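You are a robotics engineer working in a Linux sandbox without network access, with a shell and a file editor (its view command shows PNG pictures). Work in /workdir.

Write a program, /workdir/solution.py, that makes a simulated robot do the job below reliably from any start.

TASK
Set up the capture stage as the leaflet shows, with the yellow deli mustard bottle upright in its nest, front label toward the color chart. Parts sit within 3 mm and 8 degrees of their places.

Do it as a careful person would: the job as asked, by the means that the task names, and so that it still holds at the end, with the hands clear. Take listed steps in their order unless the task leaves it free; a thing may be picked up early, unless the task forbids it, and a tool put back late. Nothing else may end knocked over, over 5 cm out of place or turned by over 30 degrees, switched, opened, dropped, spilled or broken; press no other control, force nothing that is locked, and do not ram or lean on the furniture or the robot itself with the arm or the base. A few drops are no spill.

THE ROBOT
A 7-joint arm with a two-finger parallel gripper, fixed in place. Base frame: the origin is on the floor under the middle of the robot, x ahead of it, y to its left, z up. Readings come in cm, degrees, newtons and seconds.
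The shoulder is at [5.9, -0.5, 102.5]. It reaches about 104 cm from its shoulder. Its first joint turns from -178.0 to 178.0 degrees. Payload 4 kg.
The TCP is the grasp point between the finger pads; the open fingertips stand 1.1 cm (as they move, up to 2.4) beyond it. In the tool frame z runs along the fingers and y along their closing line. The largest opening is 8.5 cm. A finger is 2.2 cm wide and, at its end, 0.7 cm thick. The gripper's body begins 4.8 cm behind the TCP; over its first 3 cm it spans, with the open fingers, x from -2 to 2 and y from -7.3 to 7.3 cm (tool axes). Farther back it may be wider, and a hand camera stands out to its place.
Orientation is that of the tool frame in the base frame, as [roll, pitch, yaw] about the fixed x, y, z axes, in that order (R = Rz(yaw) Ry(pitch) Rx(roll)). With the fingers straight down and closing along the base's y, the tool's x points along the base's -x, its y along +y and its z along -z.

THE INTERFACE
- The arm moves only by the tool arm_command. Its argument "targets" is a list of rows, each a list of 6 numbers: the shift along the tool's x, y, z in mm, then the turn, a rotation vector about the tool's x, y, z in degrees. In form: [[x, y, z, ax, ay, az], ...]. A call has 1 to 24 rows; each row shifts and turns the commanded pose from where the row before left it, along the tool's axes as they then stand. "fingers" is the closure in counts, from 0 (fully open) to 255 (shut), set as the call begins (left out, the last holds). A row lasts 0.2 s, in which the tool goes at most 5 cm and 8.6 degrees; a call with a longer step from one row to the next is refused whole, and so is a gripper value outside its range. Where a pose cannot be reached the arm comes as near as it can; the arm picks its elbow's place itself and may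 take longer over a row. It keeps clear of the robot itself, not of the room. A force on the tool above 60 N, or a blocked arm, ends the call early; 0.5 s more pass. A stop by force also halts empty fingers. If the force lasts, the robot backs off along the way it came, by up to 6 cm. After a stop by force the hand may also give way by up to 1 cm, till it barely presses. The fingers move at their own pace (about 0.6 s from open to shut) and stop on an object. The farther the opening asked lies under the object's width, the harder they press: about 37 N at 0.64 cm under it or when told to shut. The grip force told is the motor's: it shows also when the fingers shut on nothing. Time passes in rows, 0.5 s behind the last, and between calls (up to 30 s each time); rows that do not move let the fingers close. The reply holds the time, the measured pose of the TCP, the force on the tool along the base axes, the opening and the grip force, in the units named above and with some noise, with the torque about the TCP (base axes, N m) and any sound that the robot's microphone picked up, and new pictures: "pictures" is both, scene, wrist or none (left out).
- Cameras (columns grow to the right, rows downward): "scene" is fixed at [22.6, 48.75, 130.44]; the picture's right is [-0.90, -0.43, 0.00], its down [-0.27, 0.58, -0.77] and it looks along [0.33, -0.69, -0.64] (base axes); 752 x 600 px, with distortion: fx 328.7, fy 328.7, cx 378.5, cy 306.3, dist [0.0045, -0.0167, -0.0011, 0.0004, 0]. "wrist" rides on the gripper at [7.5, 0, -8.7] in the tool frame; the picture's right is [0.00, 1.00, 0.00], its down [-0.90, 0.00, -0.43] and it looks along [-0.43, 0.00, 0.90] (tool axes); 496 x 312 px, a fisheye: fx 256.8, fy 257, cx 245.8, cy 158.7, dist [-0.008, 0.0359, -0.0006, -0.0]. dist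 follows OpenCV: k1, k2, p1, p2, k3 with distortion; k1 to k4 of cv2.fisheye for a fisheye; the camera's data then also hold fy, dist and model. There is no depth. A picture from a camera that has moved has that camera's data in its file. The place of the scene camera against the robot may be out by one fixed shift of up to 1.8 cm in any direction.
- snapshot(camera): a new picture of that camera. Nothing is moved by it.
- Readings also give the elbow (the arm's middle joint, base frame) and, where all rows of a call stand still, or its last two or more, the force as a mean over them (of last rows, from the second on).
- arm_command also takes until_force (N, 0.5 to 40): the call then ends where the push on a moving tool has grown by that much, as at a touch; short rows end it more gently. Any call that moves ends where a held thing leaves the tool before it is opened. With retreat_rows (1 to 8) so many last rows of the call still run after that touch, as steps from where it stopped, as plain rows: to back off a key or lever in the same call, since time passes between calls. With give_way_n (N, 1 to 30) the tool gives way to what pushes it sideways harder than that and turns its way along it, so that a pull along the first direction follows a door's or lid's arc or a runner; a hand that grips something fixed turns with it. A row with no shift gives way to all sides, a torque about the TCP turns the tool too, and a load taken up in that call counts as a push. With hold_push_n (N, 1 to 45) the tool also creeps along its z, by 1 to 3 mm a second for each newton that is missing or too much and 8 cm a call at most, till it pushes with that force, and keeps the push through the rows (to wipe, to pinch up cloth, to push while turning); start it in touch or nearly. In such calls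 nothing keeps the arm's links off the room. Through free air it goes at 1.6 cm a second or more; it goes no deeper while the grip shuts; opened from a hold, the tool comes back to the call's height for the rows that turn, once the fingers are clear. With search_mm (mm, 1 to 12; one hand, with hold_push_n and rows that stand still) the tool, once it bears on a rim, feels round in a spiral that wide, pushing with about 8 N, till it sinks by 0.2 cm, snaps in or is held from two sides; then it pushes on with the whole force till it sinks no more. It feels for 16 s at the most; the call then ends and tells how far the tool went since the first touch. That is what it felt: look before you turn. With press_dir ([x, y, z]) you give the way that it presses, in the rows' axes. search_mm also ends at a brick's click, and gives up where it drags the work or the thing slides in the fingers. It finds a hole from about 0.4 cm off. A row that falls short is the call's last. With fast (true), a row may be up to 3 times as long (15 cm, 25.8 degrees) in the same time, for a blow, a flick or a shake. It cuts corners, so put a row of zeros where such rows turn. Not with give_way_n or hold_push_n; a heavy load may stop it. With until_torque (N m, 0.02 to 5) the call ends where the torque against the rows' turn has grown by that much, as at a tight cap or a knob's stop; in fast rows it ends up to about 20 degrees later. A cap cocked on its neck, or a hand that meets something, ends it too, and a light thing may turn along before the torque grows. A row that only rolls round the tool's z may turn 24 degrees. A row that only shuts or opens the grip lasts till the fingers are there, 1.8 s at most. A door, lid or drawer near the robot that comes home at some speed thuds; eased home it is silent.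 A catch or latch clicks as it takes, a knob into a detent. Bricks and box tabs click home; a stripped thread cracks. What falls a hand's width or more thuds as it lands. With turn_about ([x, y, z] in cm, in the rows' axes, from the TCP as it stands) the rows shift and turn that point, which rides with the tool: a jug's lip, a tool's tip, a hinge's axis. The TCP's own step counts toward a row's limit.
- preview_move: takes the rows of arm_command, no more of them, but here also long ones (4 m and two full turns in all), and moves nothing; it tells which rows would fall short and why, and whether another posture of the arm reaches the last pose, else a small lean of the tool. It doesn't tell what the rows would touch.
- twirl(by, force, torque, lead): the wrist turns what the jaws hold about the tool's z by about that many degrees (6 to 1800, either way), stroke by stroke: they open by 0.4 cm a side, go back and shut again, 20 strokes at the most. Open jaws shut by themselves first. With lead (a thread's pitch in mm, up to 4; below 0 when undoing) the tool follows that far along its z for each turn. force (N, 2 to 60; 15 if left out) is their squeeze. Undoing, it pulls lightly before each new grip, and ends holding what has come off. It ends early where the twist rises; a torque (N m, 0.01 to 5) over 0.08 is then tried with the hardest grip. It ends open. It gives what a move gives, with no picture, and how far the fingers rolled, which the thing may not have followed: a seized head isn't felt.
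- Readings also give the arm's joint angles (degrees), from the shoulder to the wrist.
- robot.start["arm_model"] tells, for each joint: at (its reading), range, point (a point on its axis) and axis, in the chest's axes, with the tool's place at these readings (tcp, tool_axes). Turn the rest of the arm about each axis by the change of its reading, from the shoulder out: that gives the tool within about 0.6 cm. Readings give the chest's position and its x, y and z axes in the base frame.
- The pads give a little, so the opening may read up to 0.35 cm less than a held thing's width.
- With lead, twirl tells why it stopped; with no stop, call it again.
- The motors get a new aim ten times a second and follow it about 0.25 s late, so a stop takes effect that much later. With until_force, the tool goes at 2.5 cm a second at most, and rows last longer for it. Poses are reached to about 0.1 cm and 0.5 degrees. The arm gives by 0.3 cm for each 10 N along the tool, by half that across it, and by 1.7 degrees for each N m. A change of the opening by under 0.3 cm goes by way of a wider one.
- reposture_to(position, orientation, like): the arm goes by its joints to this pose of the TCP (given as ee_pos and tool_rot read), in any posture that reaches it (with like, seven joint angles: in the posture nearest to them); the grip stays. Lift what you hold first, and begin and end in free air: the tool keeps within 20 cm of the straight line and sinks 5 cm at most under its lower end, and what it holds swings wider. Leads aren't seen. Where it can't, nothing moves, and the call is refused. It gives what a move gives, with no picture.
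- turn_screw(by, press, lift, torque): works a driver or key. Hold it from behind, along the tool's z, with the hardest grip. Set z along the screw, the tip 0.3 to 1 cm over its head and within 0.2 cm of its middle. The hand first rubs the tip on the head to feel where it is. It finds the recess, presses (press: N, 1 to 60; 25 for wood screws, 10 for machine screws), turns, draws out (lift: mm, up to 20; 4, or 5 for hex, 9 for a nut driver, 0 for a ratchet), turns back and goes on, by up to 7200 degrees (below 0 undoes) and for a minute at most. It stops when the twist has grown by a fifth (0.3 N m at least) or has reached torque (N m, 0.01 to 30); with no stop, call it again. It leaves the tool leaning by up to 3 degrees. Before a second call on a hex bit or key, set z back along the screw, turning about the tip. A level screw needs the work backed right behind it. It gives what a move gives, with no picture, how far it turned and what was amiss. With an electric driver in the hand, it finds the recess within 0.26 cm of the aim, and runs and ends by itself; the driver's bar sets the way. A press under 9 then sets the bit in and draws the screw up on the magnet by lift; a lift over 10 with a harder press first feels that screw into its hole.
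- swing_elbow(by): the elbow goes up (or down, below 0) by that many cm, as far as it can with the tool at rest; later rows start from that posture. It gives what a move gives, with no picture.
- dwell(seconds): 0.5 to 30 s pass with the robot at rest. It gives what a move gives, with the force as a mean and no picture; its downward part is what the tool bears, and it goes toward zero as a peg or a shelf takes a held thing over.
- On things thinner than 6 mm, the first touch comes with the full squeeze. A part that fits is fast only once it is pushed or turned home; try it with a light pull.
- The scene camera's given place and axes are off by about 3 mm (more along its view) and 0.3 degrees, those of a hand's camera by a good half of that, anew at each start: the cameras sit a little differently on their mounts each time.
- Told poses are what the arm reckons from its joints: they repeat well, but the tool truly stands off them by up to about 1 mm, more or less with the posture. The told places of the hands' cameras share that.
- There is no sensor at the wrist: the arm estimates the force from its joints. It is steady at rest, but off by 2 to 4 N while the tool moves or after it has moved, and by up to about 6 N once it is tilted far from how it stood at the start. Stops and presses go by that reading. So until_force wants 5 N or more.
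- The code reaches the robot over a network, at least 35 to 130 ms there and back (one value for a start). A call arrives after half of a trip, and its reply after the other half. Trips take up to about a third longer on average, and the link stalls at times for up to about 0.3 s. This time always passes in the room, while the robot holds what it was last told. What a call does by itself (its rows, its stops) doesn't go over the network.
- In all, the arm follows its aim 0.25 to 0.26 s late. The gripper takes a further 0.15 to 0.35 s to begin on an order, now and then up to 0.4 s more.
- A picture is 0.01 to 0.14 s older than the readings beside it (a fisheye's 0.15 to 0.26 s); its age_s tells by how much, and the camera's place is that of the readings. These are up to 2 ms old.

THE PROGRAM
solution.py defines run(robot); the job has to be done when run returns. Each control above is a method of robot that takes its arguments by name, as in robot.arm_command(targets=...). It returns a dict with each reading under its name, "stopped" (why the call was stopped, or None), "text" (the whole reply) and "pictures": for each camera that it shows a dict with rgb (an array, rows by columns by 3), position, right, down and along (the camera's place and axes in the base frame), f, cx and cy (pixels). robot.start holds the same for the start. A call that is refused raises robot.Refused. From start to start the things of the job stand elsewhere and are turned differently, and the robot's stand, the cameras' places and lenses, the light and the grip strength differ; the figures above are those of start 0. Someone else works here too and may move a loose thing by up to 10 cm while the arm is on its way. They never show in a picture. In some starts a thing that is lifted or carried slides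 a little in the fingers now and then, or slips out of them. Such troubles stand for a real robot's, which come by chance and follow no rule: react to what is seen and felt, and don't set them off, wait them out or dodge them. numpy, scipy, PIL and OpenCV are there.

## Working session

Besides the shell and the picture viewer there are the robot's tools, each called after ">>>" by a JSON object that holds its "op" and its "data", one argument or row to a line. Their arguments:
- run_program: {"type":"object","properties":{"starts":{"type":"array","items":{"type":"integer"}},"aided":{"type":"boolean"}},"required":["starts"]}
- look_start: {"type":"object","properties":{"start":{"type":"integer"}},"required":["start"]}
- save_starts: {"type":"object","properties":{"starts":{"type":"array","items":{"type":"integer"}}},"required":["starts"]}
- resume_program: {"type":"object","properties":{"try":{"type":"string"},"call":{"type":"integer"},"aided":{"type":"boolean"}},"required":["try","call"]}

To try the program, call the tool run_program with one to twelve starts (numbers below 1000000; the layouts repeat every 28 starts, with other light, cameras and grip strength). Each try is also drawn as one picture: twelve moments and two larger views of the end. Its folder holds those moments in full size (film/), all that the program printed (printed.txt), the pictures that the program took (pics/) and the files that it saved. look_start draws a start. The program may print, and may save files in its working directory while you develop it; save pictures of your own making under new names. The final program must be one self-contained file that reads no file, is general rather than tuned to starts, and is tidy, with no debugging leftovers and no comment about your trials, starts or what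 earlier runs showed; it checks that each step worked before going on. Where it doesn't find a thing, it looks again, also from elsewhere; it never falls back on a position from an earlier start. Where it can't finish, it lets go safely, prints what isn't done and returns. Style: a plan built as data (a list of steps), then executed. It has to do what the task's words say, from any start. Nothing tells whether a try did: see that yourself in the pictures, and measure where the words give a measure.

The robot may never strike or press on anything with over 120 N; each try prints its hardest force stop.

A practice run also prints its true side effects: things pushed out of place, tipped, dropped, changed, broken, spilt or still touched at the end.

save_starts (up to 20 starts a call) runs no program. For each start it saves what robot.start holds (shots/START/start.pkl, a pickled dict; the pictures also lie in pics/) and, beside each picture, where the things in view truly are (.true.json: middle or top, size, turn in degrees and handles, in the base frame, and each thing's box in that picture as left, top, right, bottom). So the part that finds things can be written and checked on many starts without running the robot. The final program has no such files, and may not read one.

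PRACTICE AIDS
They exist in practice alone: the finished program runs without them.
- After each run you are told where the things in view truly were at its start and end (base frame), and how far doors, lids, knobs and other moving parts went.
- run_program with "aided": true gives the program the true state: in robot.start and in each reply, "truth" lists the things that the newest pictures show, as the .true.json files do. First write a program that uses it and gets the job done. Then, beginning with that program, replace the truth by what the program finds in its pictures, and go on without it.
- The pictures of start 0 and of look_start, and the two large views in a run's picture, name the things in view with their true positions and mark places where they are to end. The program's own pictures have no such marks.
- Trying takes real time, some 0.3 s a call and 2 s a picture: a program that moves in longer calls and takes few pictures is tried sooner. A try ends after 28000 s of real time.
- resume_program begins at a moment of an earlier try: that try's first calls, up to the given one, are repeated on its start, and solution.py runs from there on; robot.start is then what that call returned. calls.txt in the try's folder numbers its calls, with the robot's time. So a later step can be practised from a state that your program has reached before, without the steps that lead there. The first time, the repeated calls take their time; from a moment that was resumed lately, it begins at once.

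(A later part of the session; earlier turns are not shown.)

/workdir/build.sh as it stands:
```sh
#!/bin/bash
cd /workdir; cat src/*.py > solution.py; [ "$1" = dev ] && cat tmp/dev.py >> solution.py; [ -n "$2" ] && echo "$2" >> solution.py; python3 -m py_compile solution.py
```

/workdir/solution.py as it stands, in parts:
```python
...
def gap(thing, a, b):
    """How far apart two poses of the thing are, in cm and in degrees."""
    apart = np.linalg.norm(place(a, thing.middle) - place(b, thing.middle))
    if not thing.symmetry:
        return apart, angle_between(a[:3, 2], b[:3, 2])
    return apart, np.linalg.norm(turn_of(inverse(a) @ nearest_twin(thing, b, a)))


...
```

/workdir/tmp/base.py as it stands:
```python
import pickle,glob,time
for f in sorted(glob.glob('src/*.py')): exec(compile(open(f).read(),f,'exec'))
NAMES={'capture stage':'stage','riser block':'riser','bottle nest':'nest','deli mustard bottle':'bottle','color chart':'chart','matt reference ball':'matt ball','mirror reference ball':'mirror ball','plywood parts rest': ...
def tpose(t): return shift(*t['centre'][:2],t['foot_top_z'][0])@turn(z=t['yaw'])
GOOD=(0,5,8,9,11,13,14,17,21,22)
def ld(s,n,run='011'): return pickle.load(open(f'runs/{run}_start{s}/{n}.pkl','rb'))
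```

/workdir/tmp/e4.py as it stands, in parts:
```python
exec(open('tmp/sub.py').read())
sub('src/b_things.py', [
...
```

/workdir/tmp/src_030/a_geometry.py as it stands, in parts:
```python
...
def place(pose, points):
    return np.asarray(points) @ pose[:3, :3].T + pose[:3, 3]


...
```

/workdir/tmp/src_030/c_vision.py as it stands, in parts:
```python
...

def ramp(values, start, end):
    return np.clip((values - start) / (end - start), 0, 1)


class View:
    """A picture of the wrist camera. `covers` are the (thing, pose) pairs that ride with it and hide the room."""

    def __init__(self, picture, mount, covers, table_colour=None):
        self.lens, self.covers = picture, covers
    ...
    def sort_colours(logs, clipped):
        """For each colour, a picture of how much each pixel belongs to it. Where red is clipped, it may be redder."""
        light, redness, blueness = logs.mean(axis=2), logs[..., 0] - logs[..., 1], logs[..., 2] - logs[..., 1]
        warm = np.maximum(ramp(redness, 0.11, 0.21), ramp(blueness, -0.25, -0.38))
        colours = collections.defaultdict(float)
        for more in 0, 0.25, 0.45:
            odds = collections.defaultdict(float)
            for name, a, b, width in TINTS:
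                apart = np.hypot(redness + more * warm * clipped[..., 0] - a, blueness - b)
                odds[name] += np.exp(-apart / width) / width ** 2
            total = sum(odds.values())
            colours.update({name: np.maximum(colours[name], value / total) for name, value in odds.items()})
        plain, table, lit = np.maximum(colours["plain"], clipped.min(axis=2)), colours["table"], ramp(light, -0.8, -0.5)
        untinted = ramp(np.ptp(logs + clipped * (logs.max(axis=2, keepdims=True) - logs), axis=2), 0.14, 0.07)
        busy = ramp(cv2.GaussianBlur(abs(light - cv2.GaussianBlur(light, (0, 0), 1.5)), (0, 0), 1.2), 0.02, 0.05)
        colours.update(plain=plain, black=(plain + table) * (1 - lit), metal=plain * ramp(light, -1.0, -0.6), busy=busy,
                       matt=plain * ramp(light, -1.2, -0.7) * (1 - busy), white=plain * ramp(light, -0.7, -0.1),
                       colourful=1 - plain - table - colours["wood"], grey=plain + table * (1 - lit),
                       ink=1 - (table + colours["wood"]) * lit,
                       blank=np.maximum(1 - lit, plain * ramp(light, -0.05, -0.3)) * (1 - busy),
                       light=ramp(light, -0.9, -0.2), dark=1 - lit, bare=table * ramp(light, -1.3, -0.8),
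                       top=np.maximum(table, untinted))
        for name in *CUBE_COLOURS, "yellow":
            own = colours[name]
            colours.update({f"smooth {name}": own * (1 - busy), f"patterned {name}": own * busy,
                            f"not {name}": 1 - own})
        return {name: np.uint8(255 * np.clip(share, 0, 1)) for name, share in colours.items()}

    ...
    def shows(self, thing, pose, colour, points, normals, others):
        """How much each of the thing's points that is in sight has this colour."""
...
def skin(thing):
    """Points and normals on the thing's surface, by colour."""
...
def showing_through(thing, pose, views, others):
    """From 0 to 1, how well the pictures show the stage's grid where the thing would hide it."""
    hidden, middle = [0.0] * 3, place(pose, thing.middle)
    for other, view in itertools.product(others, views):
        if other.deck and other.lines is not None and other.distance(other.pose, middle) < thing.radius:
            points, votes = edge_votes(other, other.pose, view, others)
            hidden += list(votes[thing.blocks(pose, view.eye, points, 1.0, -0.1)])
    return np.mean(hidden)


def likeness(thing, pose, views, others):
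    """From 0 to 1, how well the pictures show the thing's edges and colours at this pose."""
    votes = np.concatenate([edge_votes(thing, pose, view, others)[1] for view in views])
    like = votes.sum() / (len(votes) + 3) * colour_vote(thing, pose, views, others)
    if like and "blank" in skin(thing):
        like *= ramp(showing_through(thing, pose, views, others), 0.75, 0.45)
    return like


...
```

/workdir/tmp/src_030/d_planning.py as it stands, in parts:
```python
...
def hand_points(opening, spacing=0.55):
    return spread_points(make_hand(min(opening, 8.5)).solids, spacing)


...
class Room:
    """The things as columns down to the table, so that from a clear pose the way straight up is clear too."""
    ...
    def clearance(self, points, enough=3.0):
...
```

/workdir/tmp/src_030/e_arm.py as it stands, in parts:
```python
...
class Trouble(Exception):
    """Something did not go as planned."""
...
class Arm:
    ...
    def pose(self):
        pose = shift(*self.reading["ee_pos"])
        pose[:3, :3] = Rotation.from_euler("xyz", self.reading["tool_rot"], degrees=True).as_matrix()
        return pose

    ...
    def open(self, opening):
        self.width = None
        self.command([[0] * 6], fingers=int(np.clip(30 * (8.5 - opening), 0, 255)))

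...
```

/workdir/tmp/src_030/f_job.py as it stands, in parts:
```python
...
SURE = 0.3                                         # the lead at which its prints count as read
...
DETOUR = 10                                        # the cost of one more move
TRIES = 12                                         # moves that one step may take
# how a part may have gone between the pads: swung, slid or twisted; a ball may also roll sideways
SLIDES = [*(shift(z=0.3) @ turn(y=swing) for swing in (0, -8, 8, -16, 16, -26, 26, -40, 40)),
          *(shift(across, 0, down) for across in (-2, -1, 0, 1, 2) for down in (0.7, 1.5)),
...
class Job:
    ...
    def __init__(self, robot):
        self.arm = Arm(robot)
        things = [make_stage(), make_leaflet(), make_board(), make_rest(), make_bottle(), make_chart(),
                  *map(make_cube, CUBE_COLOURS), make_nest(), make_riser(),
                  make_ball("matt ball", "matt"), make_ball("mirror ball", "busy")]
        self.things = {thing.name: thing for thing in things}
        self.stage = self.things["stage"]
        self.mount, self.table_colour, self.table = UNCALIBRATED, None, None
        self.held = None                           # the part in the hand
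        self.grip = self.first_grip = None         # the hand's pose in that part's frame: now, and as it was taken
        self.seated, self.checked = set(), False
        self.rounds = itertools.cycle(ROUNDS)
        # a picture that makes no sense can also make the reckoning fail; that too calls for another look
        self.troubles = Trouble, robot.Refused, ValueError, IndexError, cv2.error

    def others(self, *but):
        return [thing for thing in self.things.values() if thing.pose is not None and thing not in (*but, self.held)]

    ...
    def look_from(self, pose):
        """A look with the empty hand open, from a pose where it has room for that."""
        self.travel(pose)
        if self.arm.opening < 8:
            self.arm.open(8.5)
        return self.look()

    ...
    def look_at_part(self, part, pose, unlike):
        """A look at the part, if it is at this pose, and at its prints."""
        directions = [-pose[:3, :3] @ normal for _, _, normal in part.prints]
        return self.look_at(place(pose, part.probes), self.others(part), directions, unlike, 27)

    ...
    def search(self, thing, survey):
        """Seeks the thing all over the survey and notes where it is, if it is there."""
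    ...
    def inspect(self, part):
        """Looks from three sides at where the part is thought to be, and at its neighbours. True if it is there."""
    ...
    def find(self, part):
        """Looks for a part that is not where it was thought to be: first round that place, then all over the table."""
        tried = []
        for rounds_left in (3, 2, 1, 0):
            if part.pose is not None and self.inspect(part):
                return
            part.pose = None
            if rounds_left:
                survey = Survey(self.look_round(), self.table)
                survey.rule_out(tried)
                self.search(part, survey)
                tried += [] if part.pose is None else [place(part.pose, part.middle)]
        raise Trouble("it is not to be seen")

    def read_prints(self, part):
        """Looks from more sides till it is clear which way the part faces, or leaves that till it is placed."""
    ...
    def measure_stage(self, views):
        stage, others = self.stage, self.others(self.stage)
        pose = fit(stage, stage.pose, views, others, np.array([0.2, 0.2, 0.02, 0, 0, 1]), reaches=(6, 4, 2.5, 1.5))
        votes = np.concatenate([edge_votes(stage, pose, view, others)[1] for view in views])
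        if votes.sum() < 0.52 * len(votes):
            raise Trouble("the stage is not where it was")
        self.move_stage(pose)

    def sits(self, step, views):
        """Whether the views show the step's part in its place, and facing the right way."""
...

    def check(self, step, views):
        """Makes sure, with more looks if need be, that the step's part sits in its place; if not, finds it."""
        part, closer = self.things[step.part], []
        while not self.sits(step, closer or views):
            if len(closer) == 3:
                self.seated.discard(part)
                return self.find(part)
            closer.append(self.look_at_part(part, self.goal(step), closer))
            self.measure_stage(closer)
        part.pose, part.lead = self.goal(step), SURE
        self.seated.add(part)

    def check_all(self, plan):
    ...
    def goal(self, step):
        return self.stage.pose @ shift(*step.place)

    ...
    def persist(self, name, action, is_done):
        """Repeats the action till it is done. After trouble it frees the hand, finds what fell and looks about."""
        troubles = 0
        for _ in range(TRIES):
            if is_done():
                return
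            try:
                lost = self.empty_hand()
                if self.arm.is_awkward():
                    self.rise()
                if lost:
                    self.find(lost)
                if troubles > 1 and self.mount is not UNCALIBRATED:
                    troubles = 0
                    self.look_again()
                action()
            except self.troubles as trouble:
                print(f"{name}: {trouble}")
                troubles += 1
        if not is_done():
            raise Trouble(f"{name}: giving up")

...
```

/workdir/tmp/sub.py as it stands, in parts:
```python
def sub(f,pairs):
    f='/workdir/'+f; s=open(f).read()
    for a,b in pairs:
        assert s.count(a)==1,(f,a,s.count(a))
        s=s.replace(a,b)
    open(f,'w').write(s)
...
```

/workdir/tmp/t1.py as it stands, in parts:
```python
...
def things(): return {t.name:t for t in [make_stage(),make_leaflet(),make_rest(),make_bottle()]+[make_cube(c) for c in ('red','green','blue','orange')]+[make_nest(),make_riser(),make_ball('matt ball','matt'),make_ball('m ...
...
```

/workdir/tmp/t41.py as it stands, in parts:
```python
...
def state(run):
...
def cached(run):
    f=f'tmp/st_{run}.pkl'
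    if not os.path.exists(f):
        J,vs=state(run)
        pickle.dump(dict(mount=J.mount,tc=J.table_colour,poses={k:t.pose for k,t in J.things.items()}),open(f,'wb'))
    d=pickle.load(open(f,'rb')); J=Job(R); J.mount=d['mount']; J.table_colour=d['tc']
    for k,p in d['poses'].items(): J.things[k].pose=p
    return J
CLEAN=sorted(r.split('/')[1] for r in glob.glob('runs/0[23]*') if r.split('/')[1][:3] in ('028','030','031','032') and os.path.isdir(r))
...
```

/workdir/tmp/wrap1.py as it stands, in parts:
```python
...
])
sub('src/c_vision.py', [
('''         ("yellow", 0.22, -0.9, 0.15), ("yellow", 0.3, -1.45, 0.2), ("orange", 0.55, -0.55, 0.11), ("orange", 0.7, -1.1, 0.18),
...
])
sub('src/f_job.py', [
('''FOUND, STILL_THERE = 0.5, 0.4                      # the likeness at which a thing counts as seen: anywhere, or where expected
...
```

```bash
cd /workdir && python3 - <<'E'
exec(open('tmp/sub.py').read())
sub('src/c_vision.py',[
('''def ramp(values, start, end):
    return np.clip((values - start) / (end - start), 0, 1)
''','''def ramp(values, start, end):
    return np.clip((values - start) / (end - start), 0, 1)


def roughness(light):
    """From 0 to 1, how much fine pattern there is round each pixel."""
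    return ramp(cv2.GaussianBlur(abs(light - cv2.GaussianBlur(light, (0, 0), 1.5)), (0, 0), 1.2), 0.02, 0.05)
'''),
('''        busy = ramp(cv2.GaussianBlur(abs(light - cv2.GaussianBlur(light, (0, 0), 1.5)), (0, 0), 1.2), 0.02, 0.05)
''','''        busy, even = roughness(light), 1 - roughness(np.logaddexp(light, -1.3))    # dark patches are grainy
'''),
('''plain * ramp(light, -0.05, -0.3)) * (1 - busy),''','''plain * ramp(light, -0.05, -0.3)) * even,'''),
('''    """From 0 to 1, how well the pictures show the stage's grid where the thing would hide it."""
    hidden, middle = [0.0] * 3, place(pose, thing.middle)
    for other, view in itertools.product(others, views):
''','''    """From 0 to 1, how well the pictures show the stage's grid where the thing's blank back would hide it."""
    hidden, middle = [0.0] * 3, place(pose, thing.middle)
    for other, view in itertools.product(others, [view for view in views if (view.eye - middle) @ pose[:3, 1] > 0]):
''')])
E
(OMP_NUM_THREADS=1 python3 -W ignore tmp/t42.py 0 > tmp/o0.txt 2>&1 & OMP_NUM_THREADS=1 python3 -W ignore tmp/t42.py 1 > tmp/o1.txt 2>&1; wait); sort tmp/o0.txt tmp/o1.txt | sed 's/ [0-9.]* [0-9.]* [0-9.]* [0-9.]* [0-9.]* [0-9.]* [0-9.]* |/ |/'; cat tmp/t10.py; grep -l "chart" runs/0[12]*/printed.txt | tr '\n' ' '
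```

```text
028_start100 373 3 | chart apart 0.04 lead 1.03 like 0.73 edges 0.79 thr 0.33
028_start101 406 3 | chart apart 0.04 lead 0.94 like 0.56 edges 0.78 thr 0.51
028_start102 353 3 | chart apart 0.03 lead 1.00 like 0.66 edges 0.72 thr 0.31
028_start104 381 3 | chart apart 0.08 lead 0.89 like 0.52 edges 0.61 thr 0.41
028_start105 397 3 | chart apart 0.07 lead 1.03 like 0.74 edges 0.80 thr 0.39
028_start106 327 3 | chart apart 0.03 lead 0.94 like 0.34 edges 0.85 thr 0.61
028_start107 348 3 | chart apart 0.12 lead 0.98 like 0.55 edges 0.60 thr 0.34
030_start108 310 3 | chart apart 0.04 lead 0.92 like 0.66 edges 0.80 thr 0.47
030_start109 372 3 | chart apart 0.02 lead 0.98 like 0.69 edges 0.80 thr 0.47
030_start110 370 3 | chart apart 0.13 lead 1.02 like 0.59 edges 0.66 thr 0.18
030_start111 374 3 | chart apart 0.04 lead 0.99 like 0.69 edges 0.75 thr 0.36
030_start112 322 3 | chart apart 0.02 lead 0.93 like 0.61 edges 0.70 thr 0.36
030_start113 333 3 | chart apart 0.03 lead 0.94 like 0.64 edges 0.71 thr 0.20
030_start114 332 3 | chart apart 0.13 lead 0.83 like 0.56 edges 0.62 thr 0.44
030_start115 391 3 | chart apart 0.06 lead 0.85 like 0.64 edges 0.72 thr 0.18
031_start116 397 3 | chart apart 0.10 lead 0.98 like 0.40 edges 0.68 thr 0.55
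031_start117 361 3 | chart apart 0.02 lead 0.99 like 0.72 edges 0.79 thr 0.38
031_start118 355 3 | chart apart 0.05 lead 1.01 like 0.66 edges 0.73 thr 0.35
031_start119 341 3 | chart apart 0.07 lead 0.94 like 0.45 edges 0.78 thr 0.56
031_start120 381 3 | chart apart 0.06 lead 0.85 like 0.70 edges 0.82 thr 0.24
031_start121 323 3 | chart apart 0.03 lead 0.99 like 0.71 edges 0.77 thr 0.31
031_start122 320 3 | chart apart 0.08 lead 1.03 like 0.64 edges 0.71 thr 0.22
031_start123 412 3 | chart apart 0.04 lead 1.01 like 0.68 edges 0.75 thr 0.41
032_start124 321 3 | chart apart 0.08 lead 0.95 like 0.55 edges 0.61 thr 0.33
032_start125 364 3 | chart apart 0.04 lead 0.80 like 0.65 edges 0.74 thr 0.27
032_start126 314 3 | chart apart 0.08 lead 0.95 like 0.73 edges 0.78 thr 0.31
032_start126 324 1 | chart apart 0.14 lead 0.30 like 0.43 edges 0.65 thr 0.23
032_start126 324 2 | chart apart 0.11 lead 0.30 like 0.56 edges 0.73 thr 0.15
032_start126 324 3 | chart apart 0.10 lead 0.30 like 0.57 edges 0.74 thr 0.19
032_start126 392 1 | chart apart 0.05 lead 0.95 like 0.81 edges 0.86 thr 0.00
032_start126 397 3 | chart apart 0.09 lead 0.30 like 0.49 edges 0.68 thr 0.29
032_start126 405 1 | chart apart 0.39 lead 0.30 like 0.57 edges 0.67 thr 0.15
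032_start126 405 2 | chart apart 0.08 lead 0.30 like 0.68 edges 0.72 thr 0.23
032_start126 405 3 | chart apart 0.08 lead 0.30 like 0.68 edges 0.72 thr 0.21
032_start126 414 1 | chart apart 0.06 lead 0.30 like 0.54 edges 0.78 thr 0.00
032_start126 423 1 | chart apart 0.06 lead 0.30 like 0.55 edges 0.80 thr 0.00
032_start127 324 3 | chart apart 0.03 lead 0.99 like 0.68 edges 0.74 thr 0.30
032_start128 420 3 | chart apart 0.12 lead 0.90 like 0.55 edges 0.63 thr 0.45
032_start129 359 3 | chart apart 0.06 lead 0.95 like 0.70 edges 0.77 thr 0.36
# usage: RUN_startN thing n,n,n [local]  -> Survey.best on these views
exec(open('tmp/ov.py').read().split("if __name__")[0])
np.set_printoptions(suppress=True,precision=2,linewidth=200)
for a in sys.argv[1:]:
    run,name,ns,*loc=a.split(':'); L=[loadv(run,n) for n in ns.split(',')]; d,J,_=L[-1]; vs=[l[2] for l in L]
    if loc and loc[0].isdigit(): J=loadv(run,loc[0])[1]
    t=[x for k,x in J.things.items() if k.startswith(name)][0]; T=[l[0]['truth'][t.name] for l in L if t.name in l[0]['truth']]; T=T[-1] if T else None
    area=WORK_AREA
    if loc and loc[0]=='l': x,y,_=place(t.pose,t.middle); area=((x-16,x+16),(y-16,y+16))
    t0=time.time(); like,p=Survey(vs,Survey([loadv(run,n)[2] for n in range(1,7)]),area).best(t,J.others(t))
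    if p is not None and t.prints: p,lead=facing(t,p,vs,J.others(t),0)
    else: lead=0
    print(a,f'like {like:.2f} lead {lead:.2f}',p is not None and (place(p,t.middle),round(heading(p[:,0])),round(angle_between(p[:3,2],UP))),T and (T['centre'],T['yaw'],T['tilt']),f'{time.time()-t0:.1f}s')
runs/010_start4/printed.txt runs/014_start5/printed.txt runs/016_start5/printed.txt runs/016_start7/printed.txt runs/017_start13/printed.txt runs/017_start16/printed.txt runs/017_start2/printed.txt runs/017_start25/printed.txt runs/018_start2/printed.txt runs/019_start2/printed.txt runs/020_start13/printed.txt runs/020_start24/printed.txt runs/020_start29/printed.txt runs/022_start42/printed.txt runs/022_start47/printed.txt runs/026_start2/printed.txt runs/027_start2/printed.txt runs/028_start103/printed.txt 
```

```bash
cd /workdir && python3 - <<'E'
exec(open('tmp/sub.py').read())
sub('src/c_vision.py',[
('''    """From 0 to 1, how well the pictures show the stage's grid where the thing's blank back would hide it."""
    hidden, middle = [0.0] * 3, place(pose, thing.middle)
    for other, view in itertools.product(others, [view for view in views if (view.eye - middle) @ pose[:3, 1] > 0]):
''','''    """From 0 to 1, how well the pictures show the stage's grid where the thing would hide it."""
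    hidden, middle = [0.0] * 3, place(pose, thing.middle)
    for other, view in itertools.product(others, views):
'''),
('''    if like and "blank" in skin(thing):
        like *= ramp(showing_through(thing, pose, views, others), 0.75, 0.45)
''','''    face = skin(thing).get("colourful")            # but for its face, the chart is as dark as the stage
    if like and face and sum(len(view.shows(thing, pose, "colourful", *face, others)) for view in views) < 10:
        like *= ramp(showing_through(thing, pose, views, others), 0.75, 0.45)
''')])
sub('src/f_job.py',[
('''TRIES = 12                                         # moves that one step may take
''','''TRIES = 12                                         # moves that one step may take
SEARCHES = 4                                       # searches in a row that may come to nothing
'''),
('''        self.seated, self.checked = set(), False
''','''        self.seated, self.checked = set(), False
        self.lookouts = {}                         # for each part, the hand's pose from which it was seen to sit
        self.vain_searches = 0
'''),
('''            if part.pose is not None and self.inspect(part):
                return
''','''            if part.pose is not None and self.inspect(part):
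                self.vain_searches = 0
                return
'''),
('''        raise Trouble("it is not to be seen")

    def read_prints''','''        self.vain_searches += 1
        raise Trouble("it is not to be seen")

    def read_prints'''),
('''    def check(self, step, views):
        """Makes sure, with more looks if need be, that the step's part sits in its place; if not, finds it."""
        part, closer = self.things[step.part], []
        while not self.sits(step, closer or views):
            if len(closer) == 3:
                self.seated.discard(part)
                return self.find(part)
            closer.append(self.look_at_part(part, self.goal(step), closer))
            self.measure_stage(closer)
        part.pose, part.lead = self.goal(step), SURE
        self.seated.add(part)
''','''    def more_looks(self, step):
        """Sets of views of the step's place: from more and more sides, then from where its part was seen to sit."""
        part, views = self.things[step.part], []
        for _ in range(3):
            views.append(self.look_at_part(part, self.goal(step), views))
            self.measure_stage(views)
            yield views
        lookout = self.lookouts.pop(part, None)
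        if lookout is not None and Room(self.others()).clearance(place(lookout, hand_points(8.5))) > 0.5:
            views = [self.look_from(lookout)]
            self.measure_stage(views)
            yield views

    def check(self, step, views):
        """Makes sure, with more looks if need be, that the step's part sits in its place; if not, finds it."""
        part = self.things[step.part]
        if any(self.sits(step, looks) for looks in itertools.chain([views], self.more_looks(step))):
            part.pose, part.lead = self.goal(step), SURE
            self.seated.add(part)
            self.lookouts.setdefault(part, self.arm.pose)
        else:
            self.seated.discard(part)
            self.find(part)
'''),
('''            if is_done():
                return
            try:
                lost''','''            if is_done() or self.vain_searches >= SEARCHES:
                break
            try:
                lost''')])
E
grep -n '"colourful"' src/*.py | cut -c1-140
(OMP_NUM_THREADS=1 python3 -W ignore tmp/t42.py 0 > tmp/o0.txt 2>&1 & OMP_NUM_THREADS=1 python3 -W ignore tmp/t42.py 1 > tmp/o1.txt 2>&1; wait); sort tmp/o0.txt tmp/o1.txt | sed 's/ [0-9.]* [0-9.]* [0-9.]* [0-9.]* [0-9.]* [0-9.]* [0-9.]* |/ |/; s/ edges.*//; s/chart apart//'
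```

```text
src/b_things.py:173:    paints = [("colourful", np.vstack([face(xs[1::2], zs[3:6]), face(xs[[5, 6, 13, 14]], zs[6:])]), -BACK),
src/c_vision.py:313:    face = skin(thing).get("colourful")            # but for its face, the chart is as dark as the stage
src/c_vision.py:314:    if like and face and sum(len(view.shows(thing, pose, "colourful", *face, others)) for view in views) < 10:
028_start100 373 3 |  0.04 lead 1.03 like 0.73
028_start101 406 3 |  0.04 lead 0.94 like 0.71
028_start102 353 3 |  0.03 lead 1.00 like 0.66
028_start104 381 3 |  0.08 lead 0.89 like 0.52
028_start105 397 3 |  0.07 lead 1.03 like 0.74
028_start106 327 3 |  0.03 lead 0.94 like 0.75
028_start107 348 3 |  0.12 lead 0.98 like 0.55
030_start108 310 3 |  0.04 lead 0.92 like 0.71
030_start109 372 3 |  0.02 lead 0.98 like 0.73
030_start110 370 3 |  0.13 lead 1.02 like 0.59
030_start111 374 3 |  0.04 lead 0.99 like 0.69
030_start112 322 3 |  0.02 lead 0.93 like 0.61
030_start113 333 3 |  0.03 lead 0.94 like 0.64
030_start114 332 3 |  0.13 lead 0.83 like 0.56
030_start115 391 3 |  0.06 lead 0.85 like 0.64
031_start116 397 3 |  0.10 lead 0.98 like 0.62
031_start117 361 3 |  0.02 lead 0.99 like 0.72
031_start118 355 3 |  0.05 lead 1.01 like 0.66
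031_start119 341 3 |  0.07 lead 0.94 like 0.70
031_start120 381 3 |  0.06 lead 0.85 like 0.70
031_start121 323 3 |  0.03 lead 0.99 like 0.71
031_start122 320 3 |  0.08 lead 1.03 like 0.64
031_start123 412 3 |  0.04 lead 1.01 like 0.68
032_start124 321 3 |  0.08 lead 0.95 like 0.55
032_start125 364 3 |  0.04 lead 0.80 like 0.65
032_start126 314 3 |  0.08 lead 0.95 like 0.73
032_start126 324 1 |  0.14 lead 0.30 like 0.43
032_start126 324 2 |  0.11 lead 0.30 like 0.56
032_start126 324 3 |  0.10 lead 0.30 like 0.57
032_start126 392 1 |  0.05 lead 0.95 like 0.81
032_start126 397 3 |  0.09 lead 0.30 like 0.49
032_start126 405 1 |  0.39 lead 0.30 like 0.57
032_start126 405 2 |  0.08 lead 0.30 like 0.68
032_start126 405 3 |  0.08 lead 0.30 like 0.68
032_start126 414 1 |  0.06 lead 0.30 like 0.00
032_start126 423 1 |  0.06 lead 0.30 like 0.02
032_start127 324 3 |  0.03 lead 0.99 like 0.68
032_start128 420 3 |  0.12 lead 0.90 like 0.55
032_start129 359 3 |  0.06 lead 0.95 like 0.70
```

```bash
cd /workdir && cat tmp/dev.py; for r in 018_start2 020_start29 022_start42 027_start2 017_start2; do echo == $r; ls runs/$r | grep -c pkl; grep -n -i "chart" runs/$r/log.txt | tail -22 | cut -c1-170; done
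```

```text
# ---- development logging
import pickle, time, sys, traceback
NAMES={'capture stage':'stage','riser block':'riser','bottle nest':'nest','deli mustard bottle':'bottle','color chart':'chart','matt reference ball':'matt ball','mirror reference ball':'mirror ball','plywood parts rest':'parts rest','small marker board':'marker board','capture stage leaflet':'leaflet',**{f'{c} marker cube':f'{c} cube' for c in ('red','green','blue','orange')}}
np.set_printoptions(suppress=True,linewidth=200,precision=2)
LOG=open('log.txt','w'); D=dict(n=0,truth={},job=None,calls=0,t0=time.process_time())
def log(*a): print(f"[{D['calls']} {D['job'].arm.reading['t']:.0f}s c{time.process_time()-D['t0']:.0f}]",*a,file=LOG,flush=True)
def terr(t,pose):
    T=D['truth'].get(t.name)
    if T is None or pose is None: return ''
    per=360/max(t.symmetry,1); ey=(heading(pose[:,0])-T['yaw']+per/2)%per-per/2 if t.symmetry else 0
    return f"err {(place(pose,t.middle)-T['centre'])} yaw {ey:.1f} tilt {angle_between(pose[:3,2],UP):.1f}/{T['tilt']}"
def hook(cls,name,after,before=None):
    f=getattr(cls,name)
    def g(self,*a,**k):
        if before: before(self,*a,**k)
        try: r=f(self,*a,**k)
        except Exception as e:
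            if not getattr(e,'logged',0): log('EXC in',name,repr(e),D['job'].arm.reading['text'][:420].replace('\n',' | ')); e.logged=1
            raise
        if after: after(self,r,*a,**k)
        return r
    setattr(cls,name,g)
def _look(self,v):
    D['n']+=1; r=self.arm.reading; D['truth']={NAMES.get(t['name'],t['name']):t for t in r.get('truth',[])}
    pickle.dump(dict(pic=v.lens,pose=self.arm.pose,opening=self.arm.opening,truth=D['truth'],mount=self.mount,table=v.table_colour,held=self.held and self.held.name,grip=self.grip,poses={n:t.pose for n,t in self.things.items()},seated=[t.name for t in self.seated],leads={n:t.lead for n,t in self.things.items()},call=D['calls']),open(f"v{D['n']}.pkl",'wb'))
    log('look',D['n'],self.arm.pose[:3,3],'J',np.round(r['joint angles']).astype(int),'op',r['opening'])
hook(Job,'look',_look)
def _pre(self,rows,**k): D['calls']+=1
def _cmd(self,r,rows,**k):
    if self.reading['stopped'] : log('STOP',self.reading['stopped'],self.pose[:3,3],self.reading['wrist_force'])
    for key in ('sound','sounds'):
        if self.reading.get(key): log('SOUND',self.reading[key])
hook(Arm,'command',_cmd,_pre)
def _str(self,r,pose): D['calls']+=1; log('straighten',self.reading['joint angles'])
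hook(Arm,'straighten',_str)
hook(Arm,'follow',None)
hook(Arm,'sweep',None)
hook(Arm,'feel',lambda s,r,pose,*a,**k: log('  feel',r,s.pose[:3,3]-pose[:3,3],turn_of(s.pose@inverse(pose)),'F',s.reading['wrist_force']))
hook(Arm,'close',lambda s,r: log('  closed',s.opening,s.reading['grip_force']))
hook(Job,'search',lambda s,r,t,sv: log('search',t.name,t.pose is not None,t.pose is not None and f"{t.pose[:3,3]} like {likeness(t,t.pose,sv.views,s.others(t)):.2f} lead {t.lead:.2f} {terr(t,t.pose)}"))
hook(Job,'confirm',lambda s,r,t,vs: log('confirm',t.name,r,t.pose[:3,3],f"like {likeness(t,t.pose,vs,s.others(t)):.2f} lead {t.lead:.2f}",terr(t,t.pose)))
hook(Job,'take_stock',lambda s,r: log('mount',s.mount[:3,3],turn_of(s.mount),'stage',s.stage.pose[:3,3],heading(s.stage.pose[:,0])))
def _mg(s,r,v):
    p=s.arm.pose@inverse(s.grip); q=inverse(s.grip); vt=edge_votes(s.held,p,v,[])[1]
    log('  grip',True,f"votes {vt.mean():.2f}/{len(vt)}",'in tool',place(q,s.held.middle),terr(s.held,p))
hook(Job,'measure_grip',_mg)
hook(Job,'measure_stage',lambda s,r,v: log('  stage',s.stage.pose[:3,3],f'{heading(s.stage.pose[:,0]):.2f}'))
def _nm(s,r,step):
    t,m,final=r; a=spin_and_lean(t.pose@m.grip); b=spin_and_lean(m.goal@m.grip)
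    log('MOVE',t.name,final,f'cost {m.cost:.1f} w {m.width} roll {m.roll:.0f} spin {a[0]:.0f}->{b[0]:.0f} lean {a[1]}->{b[1]}',t.pose[:3,3],'->',m.goal[:3,3])
hook(Job,'next_move',_nm)
def _way(s,r,pose,roll,level):
    if s.held: log('  way',len(r),f'top {max(p[2,3] for p in r):.1f} swing {s.arm.swing(pose,roll):.0f} strain {max(strain(p) for p in r):.1f} roll {s.arm.roll:.0f}->{roll:.0f}')
hook(Job,'way_to',_way)
def _sits(s,r,step,vs):
    t=s.things[step.part]; g=s.goal(step); p=fit(t,g,vs,s.others(t),np.array([0.5,0.5,0.01,0,0,5 if t.symmetry else 0]),reaches=(5,3,2,1.5))
    log('SITS',t.name,r,np.array(gap(t,p,g)),f"like {likeness(t,p,vs,s.others(t)):.2f}",terr(t,g))
hook(Job,'sits',_sits)
for _n in 'find look_again inspect put_away lower_and_release set_down check_all'.split():
    hook(Job,_n,None,lambda s,*a,_n=_n: log('>>',_n,getattr(a[0],'name','') if a else ''))
for _n in 'pick insert grasp_at look_at carry_out'.split(): hook(Job,_n,None)
hook(Job,'__init__',lambda s,r,robot: D.update(job=s))
_run=run
def run(robot):
    try: _run(robot)
    except Exception: traceback.print_exc(file=LOG); print(traceback.format_exc()[-600:])
    log('END'); LOG.close()
#RESUME
_init=Job.__init__
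def _resume(self,robot):
    _init(self,robot)
    if not globals().get('RESUME'): return
    run,n,lost=RESUME; ld=lambda k: pickle.load(open(f'/workdir/runs/{run}/v{k}.pkl','rb'))
    def vw(d): return View(d['pic'],d['mount'],[(make_hand(round(d['opening'],1),False),d['pose'])],d['table'])
    d=ld(n); self.mount,self.table_colour=d['mount'],d['table']; self.table=Survey([vw(ld(k)) for k in range(1,7)]) if not globals().get('BASE') else Survey([vw(pickle.load(open(f'/workdir/runs/{BASE}/v{k}.pkl','rb'))) for k in range(1,7)])
    for k,p in d['poses'].items(): self.things[k].pose,self.things[k].lead=p,d.get('leads',{}).get(k,SURE*(k!=lost))
    self.seated={self.things[k] for k in d['seated']}; D['calls']=d['call']
    if lost:
        first=[1]; _eh=self.empty_hand
        self.empty_hand=lambda: self.things[lost] if first and first.pop() else _eh()
Job.__init__=_resume
== 018_start2
156
336:[473 923s c93] >> find chart
337:[473 923s c93] >> inspect chart
341:[483 944s c94] confirm chart True [46.31 11.44 74.2 ] like 0.83 lead 0.15 err [-0.06 -0.08  0.01] yaw -179.6 tilt 68.7/111
344:[486 951s c95] confirm chart True [46.31 11.41 74.22] like 0.85 lead 0.15 err [-0.06 -0.12  0.03] yaw -179.8 tilt 68.8/111
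346:[489 956s c95] confirm chart True [46.33 11.39 74.2 ] like 0.66 lead 0.15 err [-0.04 -0.12 -0.01] yaw -179.7 tilt 69.0/111
348:[492 963s c96] confirm chart True [46.33 11.41 74.15] like 0.73 lead 0.14 err [-0.04 -0.11 -0.03] yaw -179.9 tilt 68.6/111
349:[492 963s c96] >> find chart
350:[492 963s c96] >> inspect chart
354:[500 977s c97] confirm chart True [46.31 11.39 74.17] like 0.77 lead 0.14 err [-0.06 -0.13 -0.01] yaw -179.8 tilt 68.5/111
363:[514 1008s c99] confirm chart True [46.33 11.4  74.21] like 0.85 lead 0.14 err [-0.04 -0.12  0.01] yaw -179.9 tilt 68.7/111
365:[517 1013s c100] confirm chart True [46.33 11.38 74.2 ] like 0.70 lead 0.14 err [-0.03 -0.14 -0.01] yaw -179.8 tilt 69.1/111
367:[520 1019s c100] confirm chart True [46.33 11.4  74.14] like 0.75 lead 0.13 err [-0.04 -0.13 -0.05] yaw -179.9 tilt 68.5/111
368:[520 1019s c100] >> find chart
369:[520 1019s c100] >> inspect chart
373:[528 1033s c101] confirm chart True [46.33 11.38 74.16] like 0.73 lead 0.12 err [-0.05 -0.14 -0.01] yaw -179.8 tilt 68.1/111
376:[530 1036s c102] confirm chart True [46.32 11.41 74.19] like 0.90 lead 0.13 err [-0.06 -0.11  0.02] yaw -179.9 tilt 68.3/111
378:[533 1042s c102] confirm chart True [46.32 11.39 74.19] like 0.71 lead 0.12 err [-0.05 -0.12  0.01] yaw -179.7 tilt 68.5/111
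380:[536 1048s c102] confirm chart True [46.32 11.4  74.16] like 0.76 lead 0.11 err [-0.06 -0.12 -0.01] yaw -179.8 tilt 68.1/111
381:[536 1048s c103] >> find chart
382:[536 1048s c103] >> inspect chart
386:[544 1062s c103] confirm chart True [46.32 11.4  74.15] like 0.76 lead 0.11 err [-0.06 -0.12 -0.02] yaw -179.8 tilt 68.1/111
388:[544 1062s c103] EXC in carry_out Trouble('chart: giving up') t: 1061.7 | ee_pos: [41.41, 14.01, 90.36] | tool_rot: [179.8, 24.8, 160.0] | wrist_force: [1.9, -0.9, 0.
== 020_start29
305
512:[748 1598s c215] search chart True [63.8  -0.65 74.9 ] like 0.35 lead 0.00 err [ 17.8  -19.85   0.9 ] yaw 101.8 tilt 0.0/0
513:[748 1598s c215] >> inspect chart
517:[755 1618s c222] confirm chart False [63.8  -0.65 74.9 ] like 0.26 lead 0.00 err [ 17.8  -19.85   0.9 ] yaw 101.8 tilt 0.0/0
525:[767 1645s c225] search chart True [63.33 -0.22 74.9 ] like 0.34 lead 0.00 err [ 17.33 -19.42   0.9 ] yaw -79.7 tilt 0.0/0
527:[770 1656s c227] confirm chart False [63.33 -0.22 74.9 ] like 0.00 lead 0.00 err [ 17.33 -19.42   0.9 ] yaw -79.7 tilt 0.0/0
528:[770 1656s c227] >> find chart
529:[770 1656s c227] >> inspect chart
533:[776 1671s c234] confirm chart False [63.33 -0.22 74.9 ] like 0.00 lead 0.00 err [ 17.33 -19.42   0.9 ] yaw -79.7 tilt 0.0/0
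540:[790 1701s c235] search chart True [63.85 -0.62 74.9 ] like 0.36 lead 0.00 err [ 17.85 -19.82   0.9 ] yaw 102.1 tilt 0.0/0
541:[790 1701s c235] >> inspect chart
545:[797 1721s c241] confirm chart False [63.85 -0.62 74.9 ] like 0.22 lead 0.00 err [ 17.85 -19.82   0.9 ] yaw 102.1 tilt 0.0/0
551:[809 1747s c242] search chart True [63.53 -0.59 74.9 ] like 0.34 lead 0.00 err [ 17.53 -19.79   0.9 ] yaw 102.6 tilt 0.0/0
552:[809 1747s c242] >> inspect chart
556:[816 1767s c247] confirm chart False [63.53 -0.59 74.9 ] like 0.26 lead 0.00 err [ 17.53 -19.79   0.9 ] yaw 102.6 tilt 0.0/0
558:[816 1767s c247] >> find chart
565:[830 1796s c248] search chart True [63.84 -0.56 74.9 ] like 0.36 lead 0.00 err [ 17.84 -19.76   0.9 ] yaw 102.2 tilt 0.0/0
566:[830 1796s c248] >> inspect chart
570:[837 1818s c254] confirm chart False [63.84 -0.56 74.9 ] like 0.24 lead 0.00 err [ 17.84 -19.76   0.9 ] yaw 102.2 tilt 0.0/0
576:[849 1844s c255] search chart True [63.47 -0.14 74.9 ] like 0.34 lead 0.00 err [ 17.47 -19.34   0.9 ] yaw -75.9 tilt 0.0/0
577:[849 1844s c255] >> inspect chart
581:[856 1864s c261] confirm chart False [63.47 -0.14 74.9 ] like 0.00 lead 0.00 err [ 17.47 -19.34   0.9 ] yaw -75.9 tilt 0.0/0
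583:[856 1864s c261] EXC in carry_out Trouble('chart: giving up') t: 1863.5 | ee_pos: [57.52, 5.0, 92.66] | tool_rot: [-180.0, 25.0, 139.7] | wrist_force: [-0.6, 0.3, 0.3
== 022_start42
69
14:[14 29s c3] search chart True [70.78 -2.1  74.9 ] like 0.56 lead 0.63 err [ 0.08  0.1  -0.  ] yaw -1.7 tilt 0.0/0
203:[248 408s c42] MOVE chart True cost 6.1 w 6.4 roll -164 spin -169->2 lean [ -0. -10.]->[ -0. -10.] [70.85 -2.2  74.9 ] -> [69.6 18.5 75.4]
205:[255 423s c42] confirm chart True [70.63 -2.16 74.9 ] like 0.70 lead 1.01 err [-0.07  0.04  0.  ] yaw -0.0 tilt 0.0/0
226:[277 462s c44] confirm chart True [ 58.01 -28.03  74.  ] like 0.87 lead 0.90 err [-0.09 -0.13  0.  ] yaw 0.1 tilt 0.0/0
227:[277 462s c44] MOVE chart True cost 4.0 w 6.4 roll -1 spin -30->2 lean [  0. -10.]->[ -0. -10.] [ 58.01 -28.03  74.  ] -> [69.5  18.42 75.4 ]
229:[282 467s c44] confirm chart True [ 58.   -28.01  74.  ] like 0.85 lead 0.90 err [-0.1  -0.11  0.  ] yaw 0.3 tilt 0.0/0
245:[302 497s c45] SITS chart True [0.04 0.21] like 0.74 err [-0.05 -0.07 -0.01] yaw -0.2 tilt 0.0/0
258:[311 519s c48] SITS chart False [0.2  1.94] like 0.36 err [ 0.01 -0.02 -0.01] yaw -0.6 tilt 0.0/0
261:[314 525s c49] SITS chart True [0.06 0.37] like 0.63 err [ 0.03 -0.02 -0.01] yaw -0.6 tilt 0.0/0
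== 027_start2
36
15:[315 579s c17] confirm chart True [51.04 11.36 75.95] like 0.93 lead 0.00 err [ 0.   -0.12 -0.03] yaw 0.5 tilt 110.8/111
27:[331 603s c18] confirm chart True [48.15 40.77 74.2 ] like 0.96 lead 0.00 err [-0.02 -0.08  0.  ] yaw 0.2 tilt 90.0/90
30:[336 617s c18] confirm chart True [48.09 40.77 74.2 ] like 0.95 lead 0.00 err [-0.08 -0.09  0.  ] yaw 0.2 tilt 90.0/90
32:[338 623s c19] confirm chart True [48.09 40.79 74.2 ] like 0.93 lead 0.00 err [-0.08 -0.07  0.  ] yaw 0.2 tilt 90.0/90
34:[341 632s c20] confirm chart True [48.09 40.79 74.2 ] like 0.89 lead 0.00 err [-0.08 -0.07  0.  ] yaw 0.2 tilt 90.0/90
35:[341 632s c20] MOVE chart False cost 5.6 w 6.4 roll -136 spin -30->-30 lean [ 0. 47.]->[ -0. -43.] [48.09 40.79 74.2 ] -> [46. 42. 74.]
37:[345 643s c20] confirm chart True [48.01 40.87 74.2 ] like 0.97 lead 0.00 err [-0.16  0.01  0.  ] yaw 0.1 tilt 90.0/90
49:[360 664s c21] confirm chart True [45.95 42.04 74.  ] like 0.89 lead 0.00 err [-0.15 -0.06  0.  ] yaw 0.6 tilt 0.0/0
51:[363 667s c21] confirm chart True [46.04 41.97 74.  ] like 0.70 lead 0.00 err [-0.06 -0.13 -0.  ] yaw 0.2 tilt 0.0/0
53:[366 676s c22] confirm chart True [46.05 41.98 74.  ] like 0.74 lead 0.45 err [-0.05 -0.12 -0.  ] yaw 0.1 tilt 0.0/0
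54:[366 676s c22] MOVE chart True cost 2.7 w 6.4 roll 89 spin 150->179 lean [ -0. -10.]->[  0. -10.] [46.05 41.98 74.  ] -> [52.22 11.02 75.38]
56:[370 681s c22] confirm chart True [46.12 41.95 74.  ] like 0.78 lead 0.99 err [ 0.02 -0.15  0.  ] yaw 0.2 tilt 0.0/0
67:[386 709s c22] >> find chart
68:[386 709s c22] >> inspect chart
72:[394 725s c25] confirm chart True [48.63 34.25 74.2 ] like 0.80 lead 0.75 err [-0.08 -0.06  0.  ] yaw 0.0 tilt 90.0/90
73:[394 725s c25] MOVE chart False cost 5.7 w 6.4 roll 139 spin 151->150 lean [-0. 40.]->[ -0. -50.] [48.63 34.25 74.2 ] -> [46. 42. 74.]
75:[397 732s c26] confirm chart True [48.74 34.19 74.2 ] like 0.45 lead 0.54 err [ 0.04 -0.11  0.  ] yaw 0.4 tilt 90.0/90
87:[412 755s c28] confirm chart True [46.15 41.95 74.  ] like 0.80 lead 0.87 err [ 0.05 -0.05  0.  ] yaw -0.3 tilt 0.0/0
88:[412 755s c28] MOVE chart True cost 2.7 w 6.4 roll 90 spin 151->179 lean [ -0. -10.]->[  0. -10.] [46.15 41.95 74.  ] -> [52.22 11.02 75.38]
90:[417 760s c28] confirm chart True [46.15 41.92 74.  ] like 0.82 lead 0.99 err [ 0.05 -0.08 -0.  ] yaw -0.3 tilt 0.0/0
106:[436 787s c29] SITS chart True [0.03 0.2 ] like 0.77 err [-0.   -0.1  -0.02] yaw -0.0 tilt 0.0/0
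120:[448 822s c32] SITS chart True [0.03 0.43] like 0.70 err [-0.16 -0.12 -0.02] yaw 0.1 tilt 0.0/0
== 017_start2
200
15:[16 33s c9] search chart False False
31:[29 68s c30] search chart False False
```

```bash
cd /workdir && sed -i "s#glob.glob('src/\*.py')#glob.glob(__import__('os').environ.get('SRC','src')+'/*.py')#" tmp/base.py && python3 - <<'E' > tmp/cases.txt
import re,glob
# every three-view 'inspect chart' and every whole-table 'search chart' of the logged runs
out=[]
for run in ['018_start2','020_start29','026_start2','027_start2','025_start29','017_start16','017_start13']:
    try: L=open(f'runs/{run}/log.txt').read().split('\n')
    except FileNotFoundError: continue
    looks=[]; got=[]
    for l in L:
        m=re.search(r'\] look (\d+)',l)
        if m: looks.append(m.group(1))
        if '>> inspect chart' in l: looks=[]; mode='i'
        if 'confirm chart' in l and len(looks)==3: got.append(f"{run}:chart:{','.join(looks)}:l"); looks=[]
        if 'search chart' in l and len(looks)>=5 and int(looks[-1])>10: got.append(f"{run}:chart:{','.join(looks[-5:])}"); looks=[]
    out+=[g for g in got[:4] if run[:3] not in ('025','026','027')]
print(' '.join(out))
E
cat tmp/cases.txt; (SRC=tmp/src_030 OMP_NUM_THREADS=1 python3 -W ignore tmp/t10.py $(cat tmp/cases.txt) > tmp/o0.txt 2>&1 & OMP_NUM_THREADS=1 python3 -W ignore tmp/t10.py $(cat tmp/cases.txt) > tmp/o1.txt 2>&1; wait); paste -d'\n' tmp/o0.txt tmp/o1.txt | cut -c1-190
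```

```text
018_start2:chart:47,48,49:l 018_start2:chart:51,52,53,54,55 018_start2:chart:56,57,58:l 018_start2:chart:61,62,63:l 020_start29:chart:55,56,57:l 020_start29:chart:59,60,61,62,63 020_start29:chart:64,65,66:l 020_start29:chart:69,70,71:l 017_start16:chart:8,9,10,11,12 017_start16:chart:87,88,89,90,91 017_start16:chart:93,94,95,96,97 017_start16:chart:98,99,100,101,102 017_start13:chart:8,9,10,11,12 017_start13:chart:75,76,77,78,79 017_start13:chart:81,82,83,84,85 017_start13:chart:86,87,88:l
018_start2:chart:47,48,49:l like 0.67 lead 0.77 (array([60.77, -6.63, 77.35]), -81, 5) ([61.0, -6.6, 77.4], -82.0, 0) 10.1s
018_start2:chart:47,48,49:l like 0.70 lead 0.46 (array([60.98, -6.58, 77.41]), -82, 7) ([61.0, -6.6, 77.4], -82.0, 0) 10.0s
018_start2:chart:51,52,53,54,55 like 0.49 lead 0.00 (array([60.83, -4.37, 78.73]), 120, 71) ([61.0, -6.6, 77.4], -82.0, 0) 15.4s
018_start2:chart:51,52,53,54,55 like 0.35 lead 0.00 (array([57.12, -4.66, 78.06]), 26, 90) ([61.0, -6.6, 77.4], -82.0, 0) 17.8s
018_start2:chart:56,57,58:l like 0.67 lead 0.78 (array([60.76, -6.66, 77.38]), -82, 4) ([61.0, -6.6, 77.4], -82.0, 0) 10.3s
018_start2:chart:56,57,58:l like 0.67 lead 0.68 (array([60.76, -6.66, 77.38]), -82, 4) ([61.0, -6.6, 77.4], -82.0, 0) 9.9s
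018_start2:chart:61,62,63:l like 0.91 lead 0.00 (array([48.62, 11.4 , 75.09]), -91, 111) ([48.7, 11.5, 75.1], -91.0, 111) 12.5s
018_start2:chart:61,62,63:l like 0.92 lead 0.00 (array([48.62, 11.4 , 75.09]), -91, 111) ([48.7, 11.5, 75.1], -91.0, 111) 11.4s
020_start29:chart:55,56,57:l like 0.77 lead 0.71 (array([63.78, -0.67, 77.4 ]), -76, 0) ([63.9, -0.6, 77.4], -76.0, 0) 9.0s
020_start29:chart:55,56,57:l like 0.77 lead 0.71 (array([63.78, -0.67, 77.4 ]), -76, 0) ([63.9, -0.6, 77.4], -76.0, 0) 8.7s
020_start29:chart:59,60,61,62,63 like 0.48 lead 0.00 (array([63.23,  0.82, 77.33]), -74, 4) ([63.9, -0.6, 77.4], -76.0, 0) 14.3s
020_start29:chart:59,60,61,62,63 like 0.43 lead 0.00 (array([64.01, -1.32, 77.4 ]), 106, 0) ([63.9, -0.6, 77.4], -76.0, 0) 18.2s
020_start29:chart:64,65,66:l like 0.75 lead 0.72 (array([63.81, -0.68, 77.4 ]), -76, 0) ([63.9, -0.6, 77.4], -76.0, 0) 8.6s
020_start29:chart:64,65,66:l like 0.75 lead 0.71 (array([63.81, -0.68, 77.4 ]), -76, 0) ([63.9, -0.6, 77.4], -76.0, 0) 8.7s
020_start29:chart:69,70,71:l like 0.82 lead 0.45 (array([45.92, 19.14, 76.5 ]), -178, 0) ([46.0, 19.2, 76.5], -178.0, 0) 10.9s
020_start29:chart:69,70,71:l like 0.86 lead 0.45 (array([45.92, 19.14, 76.5 ]), -178, 0) ([46.0, 19.2, 76.5], -178.0, 0) 10.8s
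017_start16:chart:8,9,10,11,12 like 0.55 lead 0.00 (array([58.28, -1.68, 77.44]), 90, 7) ([58.0, -1.0, 77.4], -90.0, 0) 14.3s
017_start16:chart:8,9,10,11,12 like 0.48 lead 0.00 (array([57.91, -1.21, 77.4 ]), 85, 0) ([58.0, -1.0, 77.4], -90.0, 0) 17.5s
017_start16:chart:87,88,89,90,91 like 0.49 lead 0.00 (array([58.  , -1.05, 77.4 ]), -91, 0) ([58.0, -1.0, 77.4], -90.0, 0) 15.1s
017_start16:chart:87,88,89,90,91 like 0.49 lead 0.00 (array([58.  , -1.05, 77.4 ]), -91, 0) ([58.0, -1.0, 77.4], -90.0, 0) 15.0s
017_start16:chart:93,94,95,96,97 like 0.43 lead 0.00 (array([57.38,  2.02, 78.9 ]), 110, 56) ([58.0, -1.0, 77.4], -90.0, 0) 14.9s
017_start16:chart:93,94,95,96,97 like 0.30 lead 0.00 (array([ 57.77, -42.15,  76.5 ]), 0, 0) ([58.0, -1.0, 77.4], -90.0, 0) 18.6s
017_start16:chart:98,99,100,101,102 like 0.55 lead 0.00 (array([58.03, -1.43, 76.82]), 88, 11) ([58.0, -1.0, 77.4], -90.0, 0) 15.5s
017_start16:chart:98,99,100,101,102 like 0.57 lead 0.00 (array([58.  , -1.1 , 76.96]), 89, 3) ([58.0, -1.0, 77.4], -90.0, 0) 14.7s
017_start13:chart:8,9,10,11,12 like 0.49 lead 0.00 (array([ 62.77, -10.54,  78.16]), 94, 8) ([63.0, -11.0, 77.4], -90.0, 0) 12.8s
017_start13:chart:8,9,10,11,12 like 0.51 lead 0.00 (array([ 63.28, -11.  ,  77.4 ]), 90, 0) ([63.0, -11.0, 77.4], -90.0, 0) 17.0s
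017_start13:chart:75,76,77,78,79 like 0.47 lead 0.00 (array([ 80.17, -54.06,  74.2 ]), -178, 90) ([63.0, -11.0, 77.4], -90.0, 0) 14.6s
017_start13:chart:75,76,77,78,79 like 0.48 lead 0.00 (array([ 62.27, -10.69,  77.42]), 90, 9) ([63.0, -11.0, 77.4], -90.0, 0) 15.4s
017_start13:chart:81,82,83,84,85 like 0.53 lead 0.00 (array([ 63.02, -10.86,  77.63]), -134, 85) ([63.0, -11.0, 77.4], -90.0, 0) 13.0s
017_start13:chart:81,82,83,84,85 like 0.45 lead 0.00 (array([ 62.63, -10.71,  78.06]), -173, 90) ([63.0, -11.0, 77.4], -90.0, 0) 16.6s
017_start13:chart:86,87,88:l like 0.37 lead 0.00 (array([86.97, -7.02, 85.74]), -157, 98) ([63.0, -11.0, 77.4], -90.0, 0) 5.1s
017_start13:chart:86,87,88:l like 0.30 lead 0.00 (array([ 87.41, -10.23,  85.25]), -105, 132) ([63.0, -11.0, 77.4], -90.0, 0) 5.0s
```

```bash
cd /workdir && cat > tmp/t43.py <<'E'
exec(open('tmp/t41.py').read().split("if __name__=='__main__':\n    for run")[0])
for run in CLEAN[int(sys.argv[1])::2]:
    old=cached(run); J,vs=state(run); t=J.things['chart']; o=old.things['chart'].pose
    print(run,None if t.pose is None or o is None else np.array(gap(t,t.pose,o)),o is None,t.pose is None,'lead %.2f'%t.lead,flush=True)
E
(OMP_NUM_THREADS=1 python3 -W ignore tmp/t43.py 0 > tmp/o0.txt 2>&1 & OMP_NUM_THREADS=1 python3 -W ignore tmp/t43.py 1 > tmp/o1.txt 2>&1; wait); sort tmp/o0.txt tmp/o1.txt; ./build.sh; awk 'length>120' solution.py | wc -l; cp solution.py tmp/solution_033.py; rm -rf tmp/src_033; cp -r src tmp/src_033
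```

```text
028_start100 [0. 0.] False False lead 0.00
028_start101 [0. 0.] False False lead 0.42
028_start102 [0. 0.] False False lead 0.00
028_start103 [0. 0.] False False lead 0.52
028_start104 [0. 0.] False False lead 0.52
028_start105 [0. 0.] False False lead 0.00
028_start106 [0. 0.] False False lead 0.00
028_start107 [0. 0.] False False lead 0.00
030_start108 [0. 0.] False False lead 0.23
030_start109 [0. 0.] False False lead 0.00
030_start110 [0. 0.] False False lead 0.00
030_start111 [0. 0.] False False lead 0.00
030_start112 [0. 0.] False False lead 0.00
030_start113 [0. 0.] False False lead 0.00
030_start114 [0. 0.] False False lead 0.00
030_start115 [0.41 3.86] False False lead 0.38
031_start116 [0. 0.] False False lead 0.00
031_start117 [0. 0.] False False lead 0.59
031_start118 [0. 0.] False False lead 0.00
031_start119 [0. 0.] False False lead 0.55
031_start120 [0. 0.] False False lead 0.62
031_start121 [0. 0.] False False lead 0.31
031_start122 [0. 0.] False False lead 0.61
031_start123 [0. 0.] False False lead 0.00
032_start124 [0. 0.] False False lead 0.45
032_start125 [0. 0.] False False lead 0.00
032_start126 [0. 0.] False False lead 0.60
032_start127 [0. 0.] False False lead 0.00
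032_start128 [0. 0.] False False lead 0.00
032_start129 [0. 0.] False False lead 0.57
0
```

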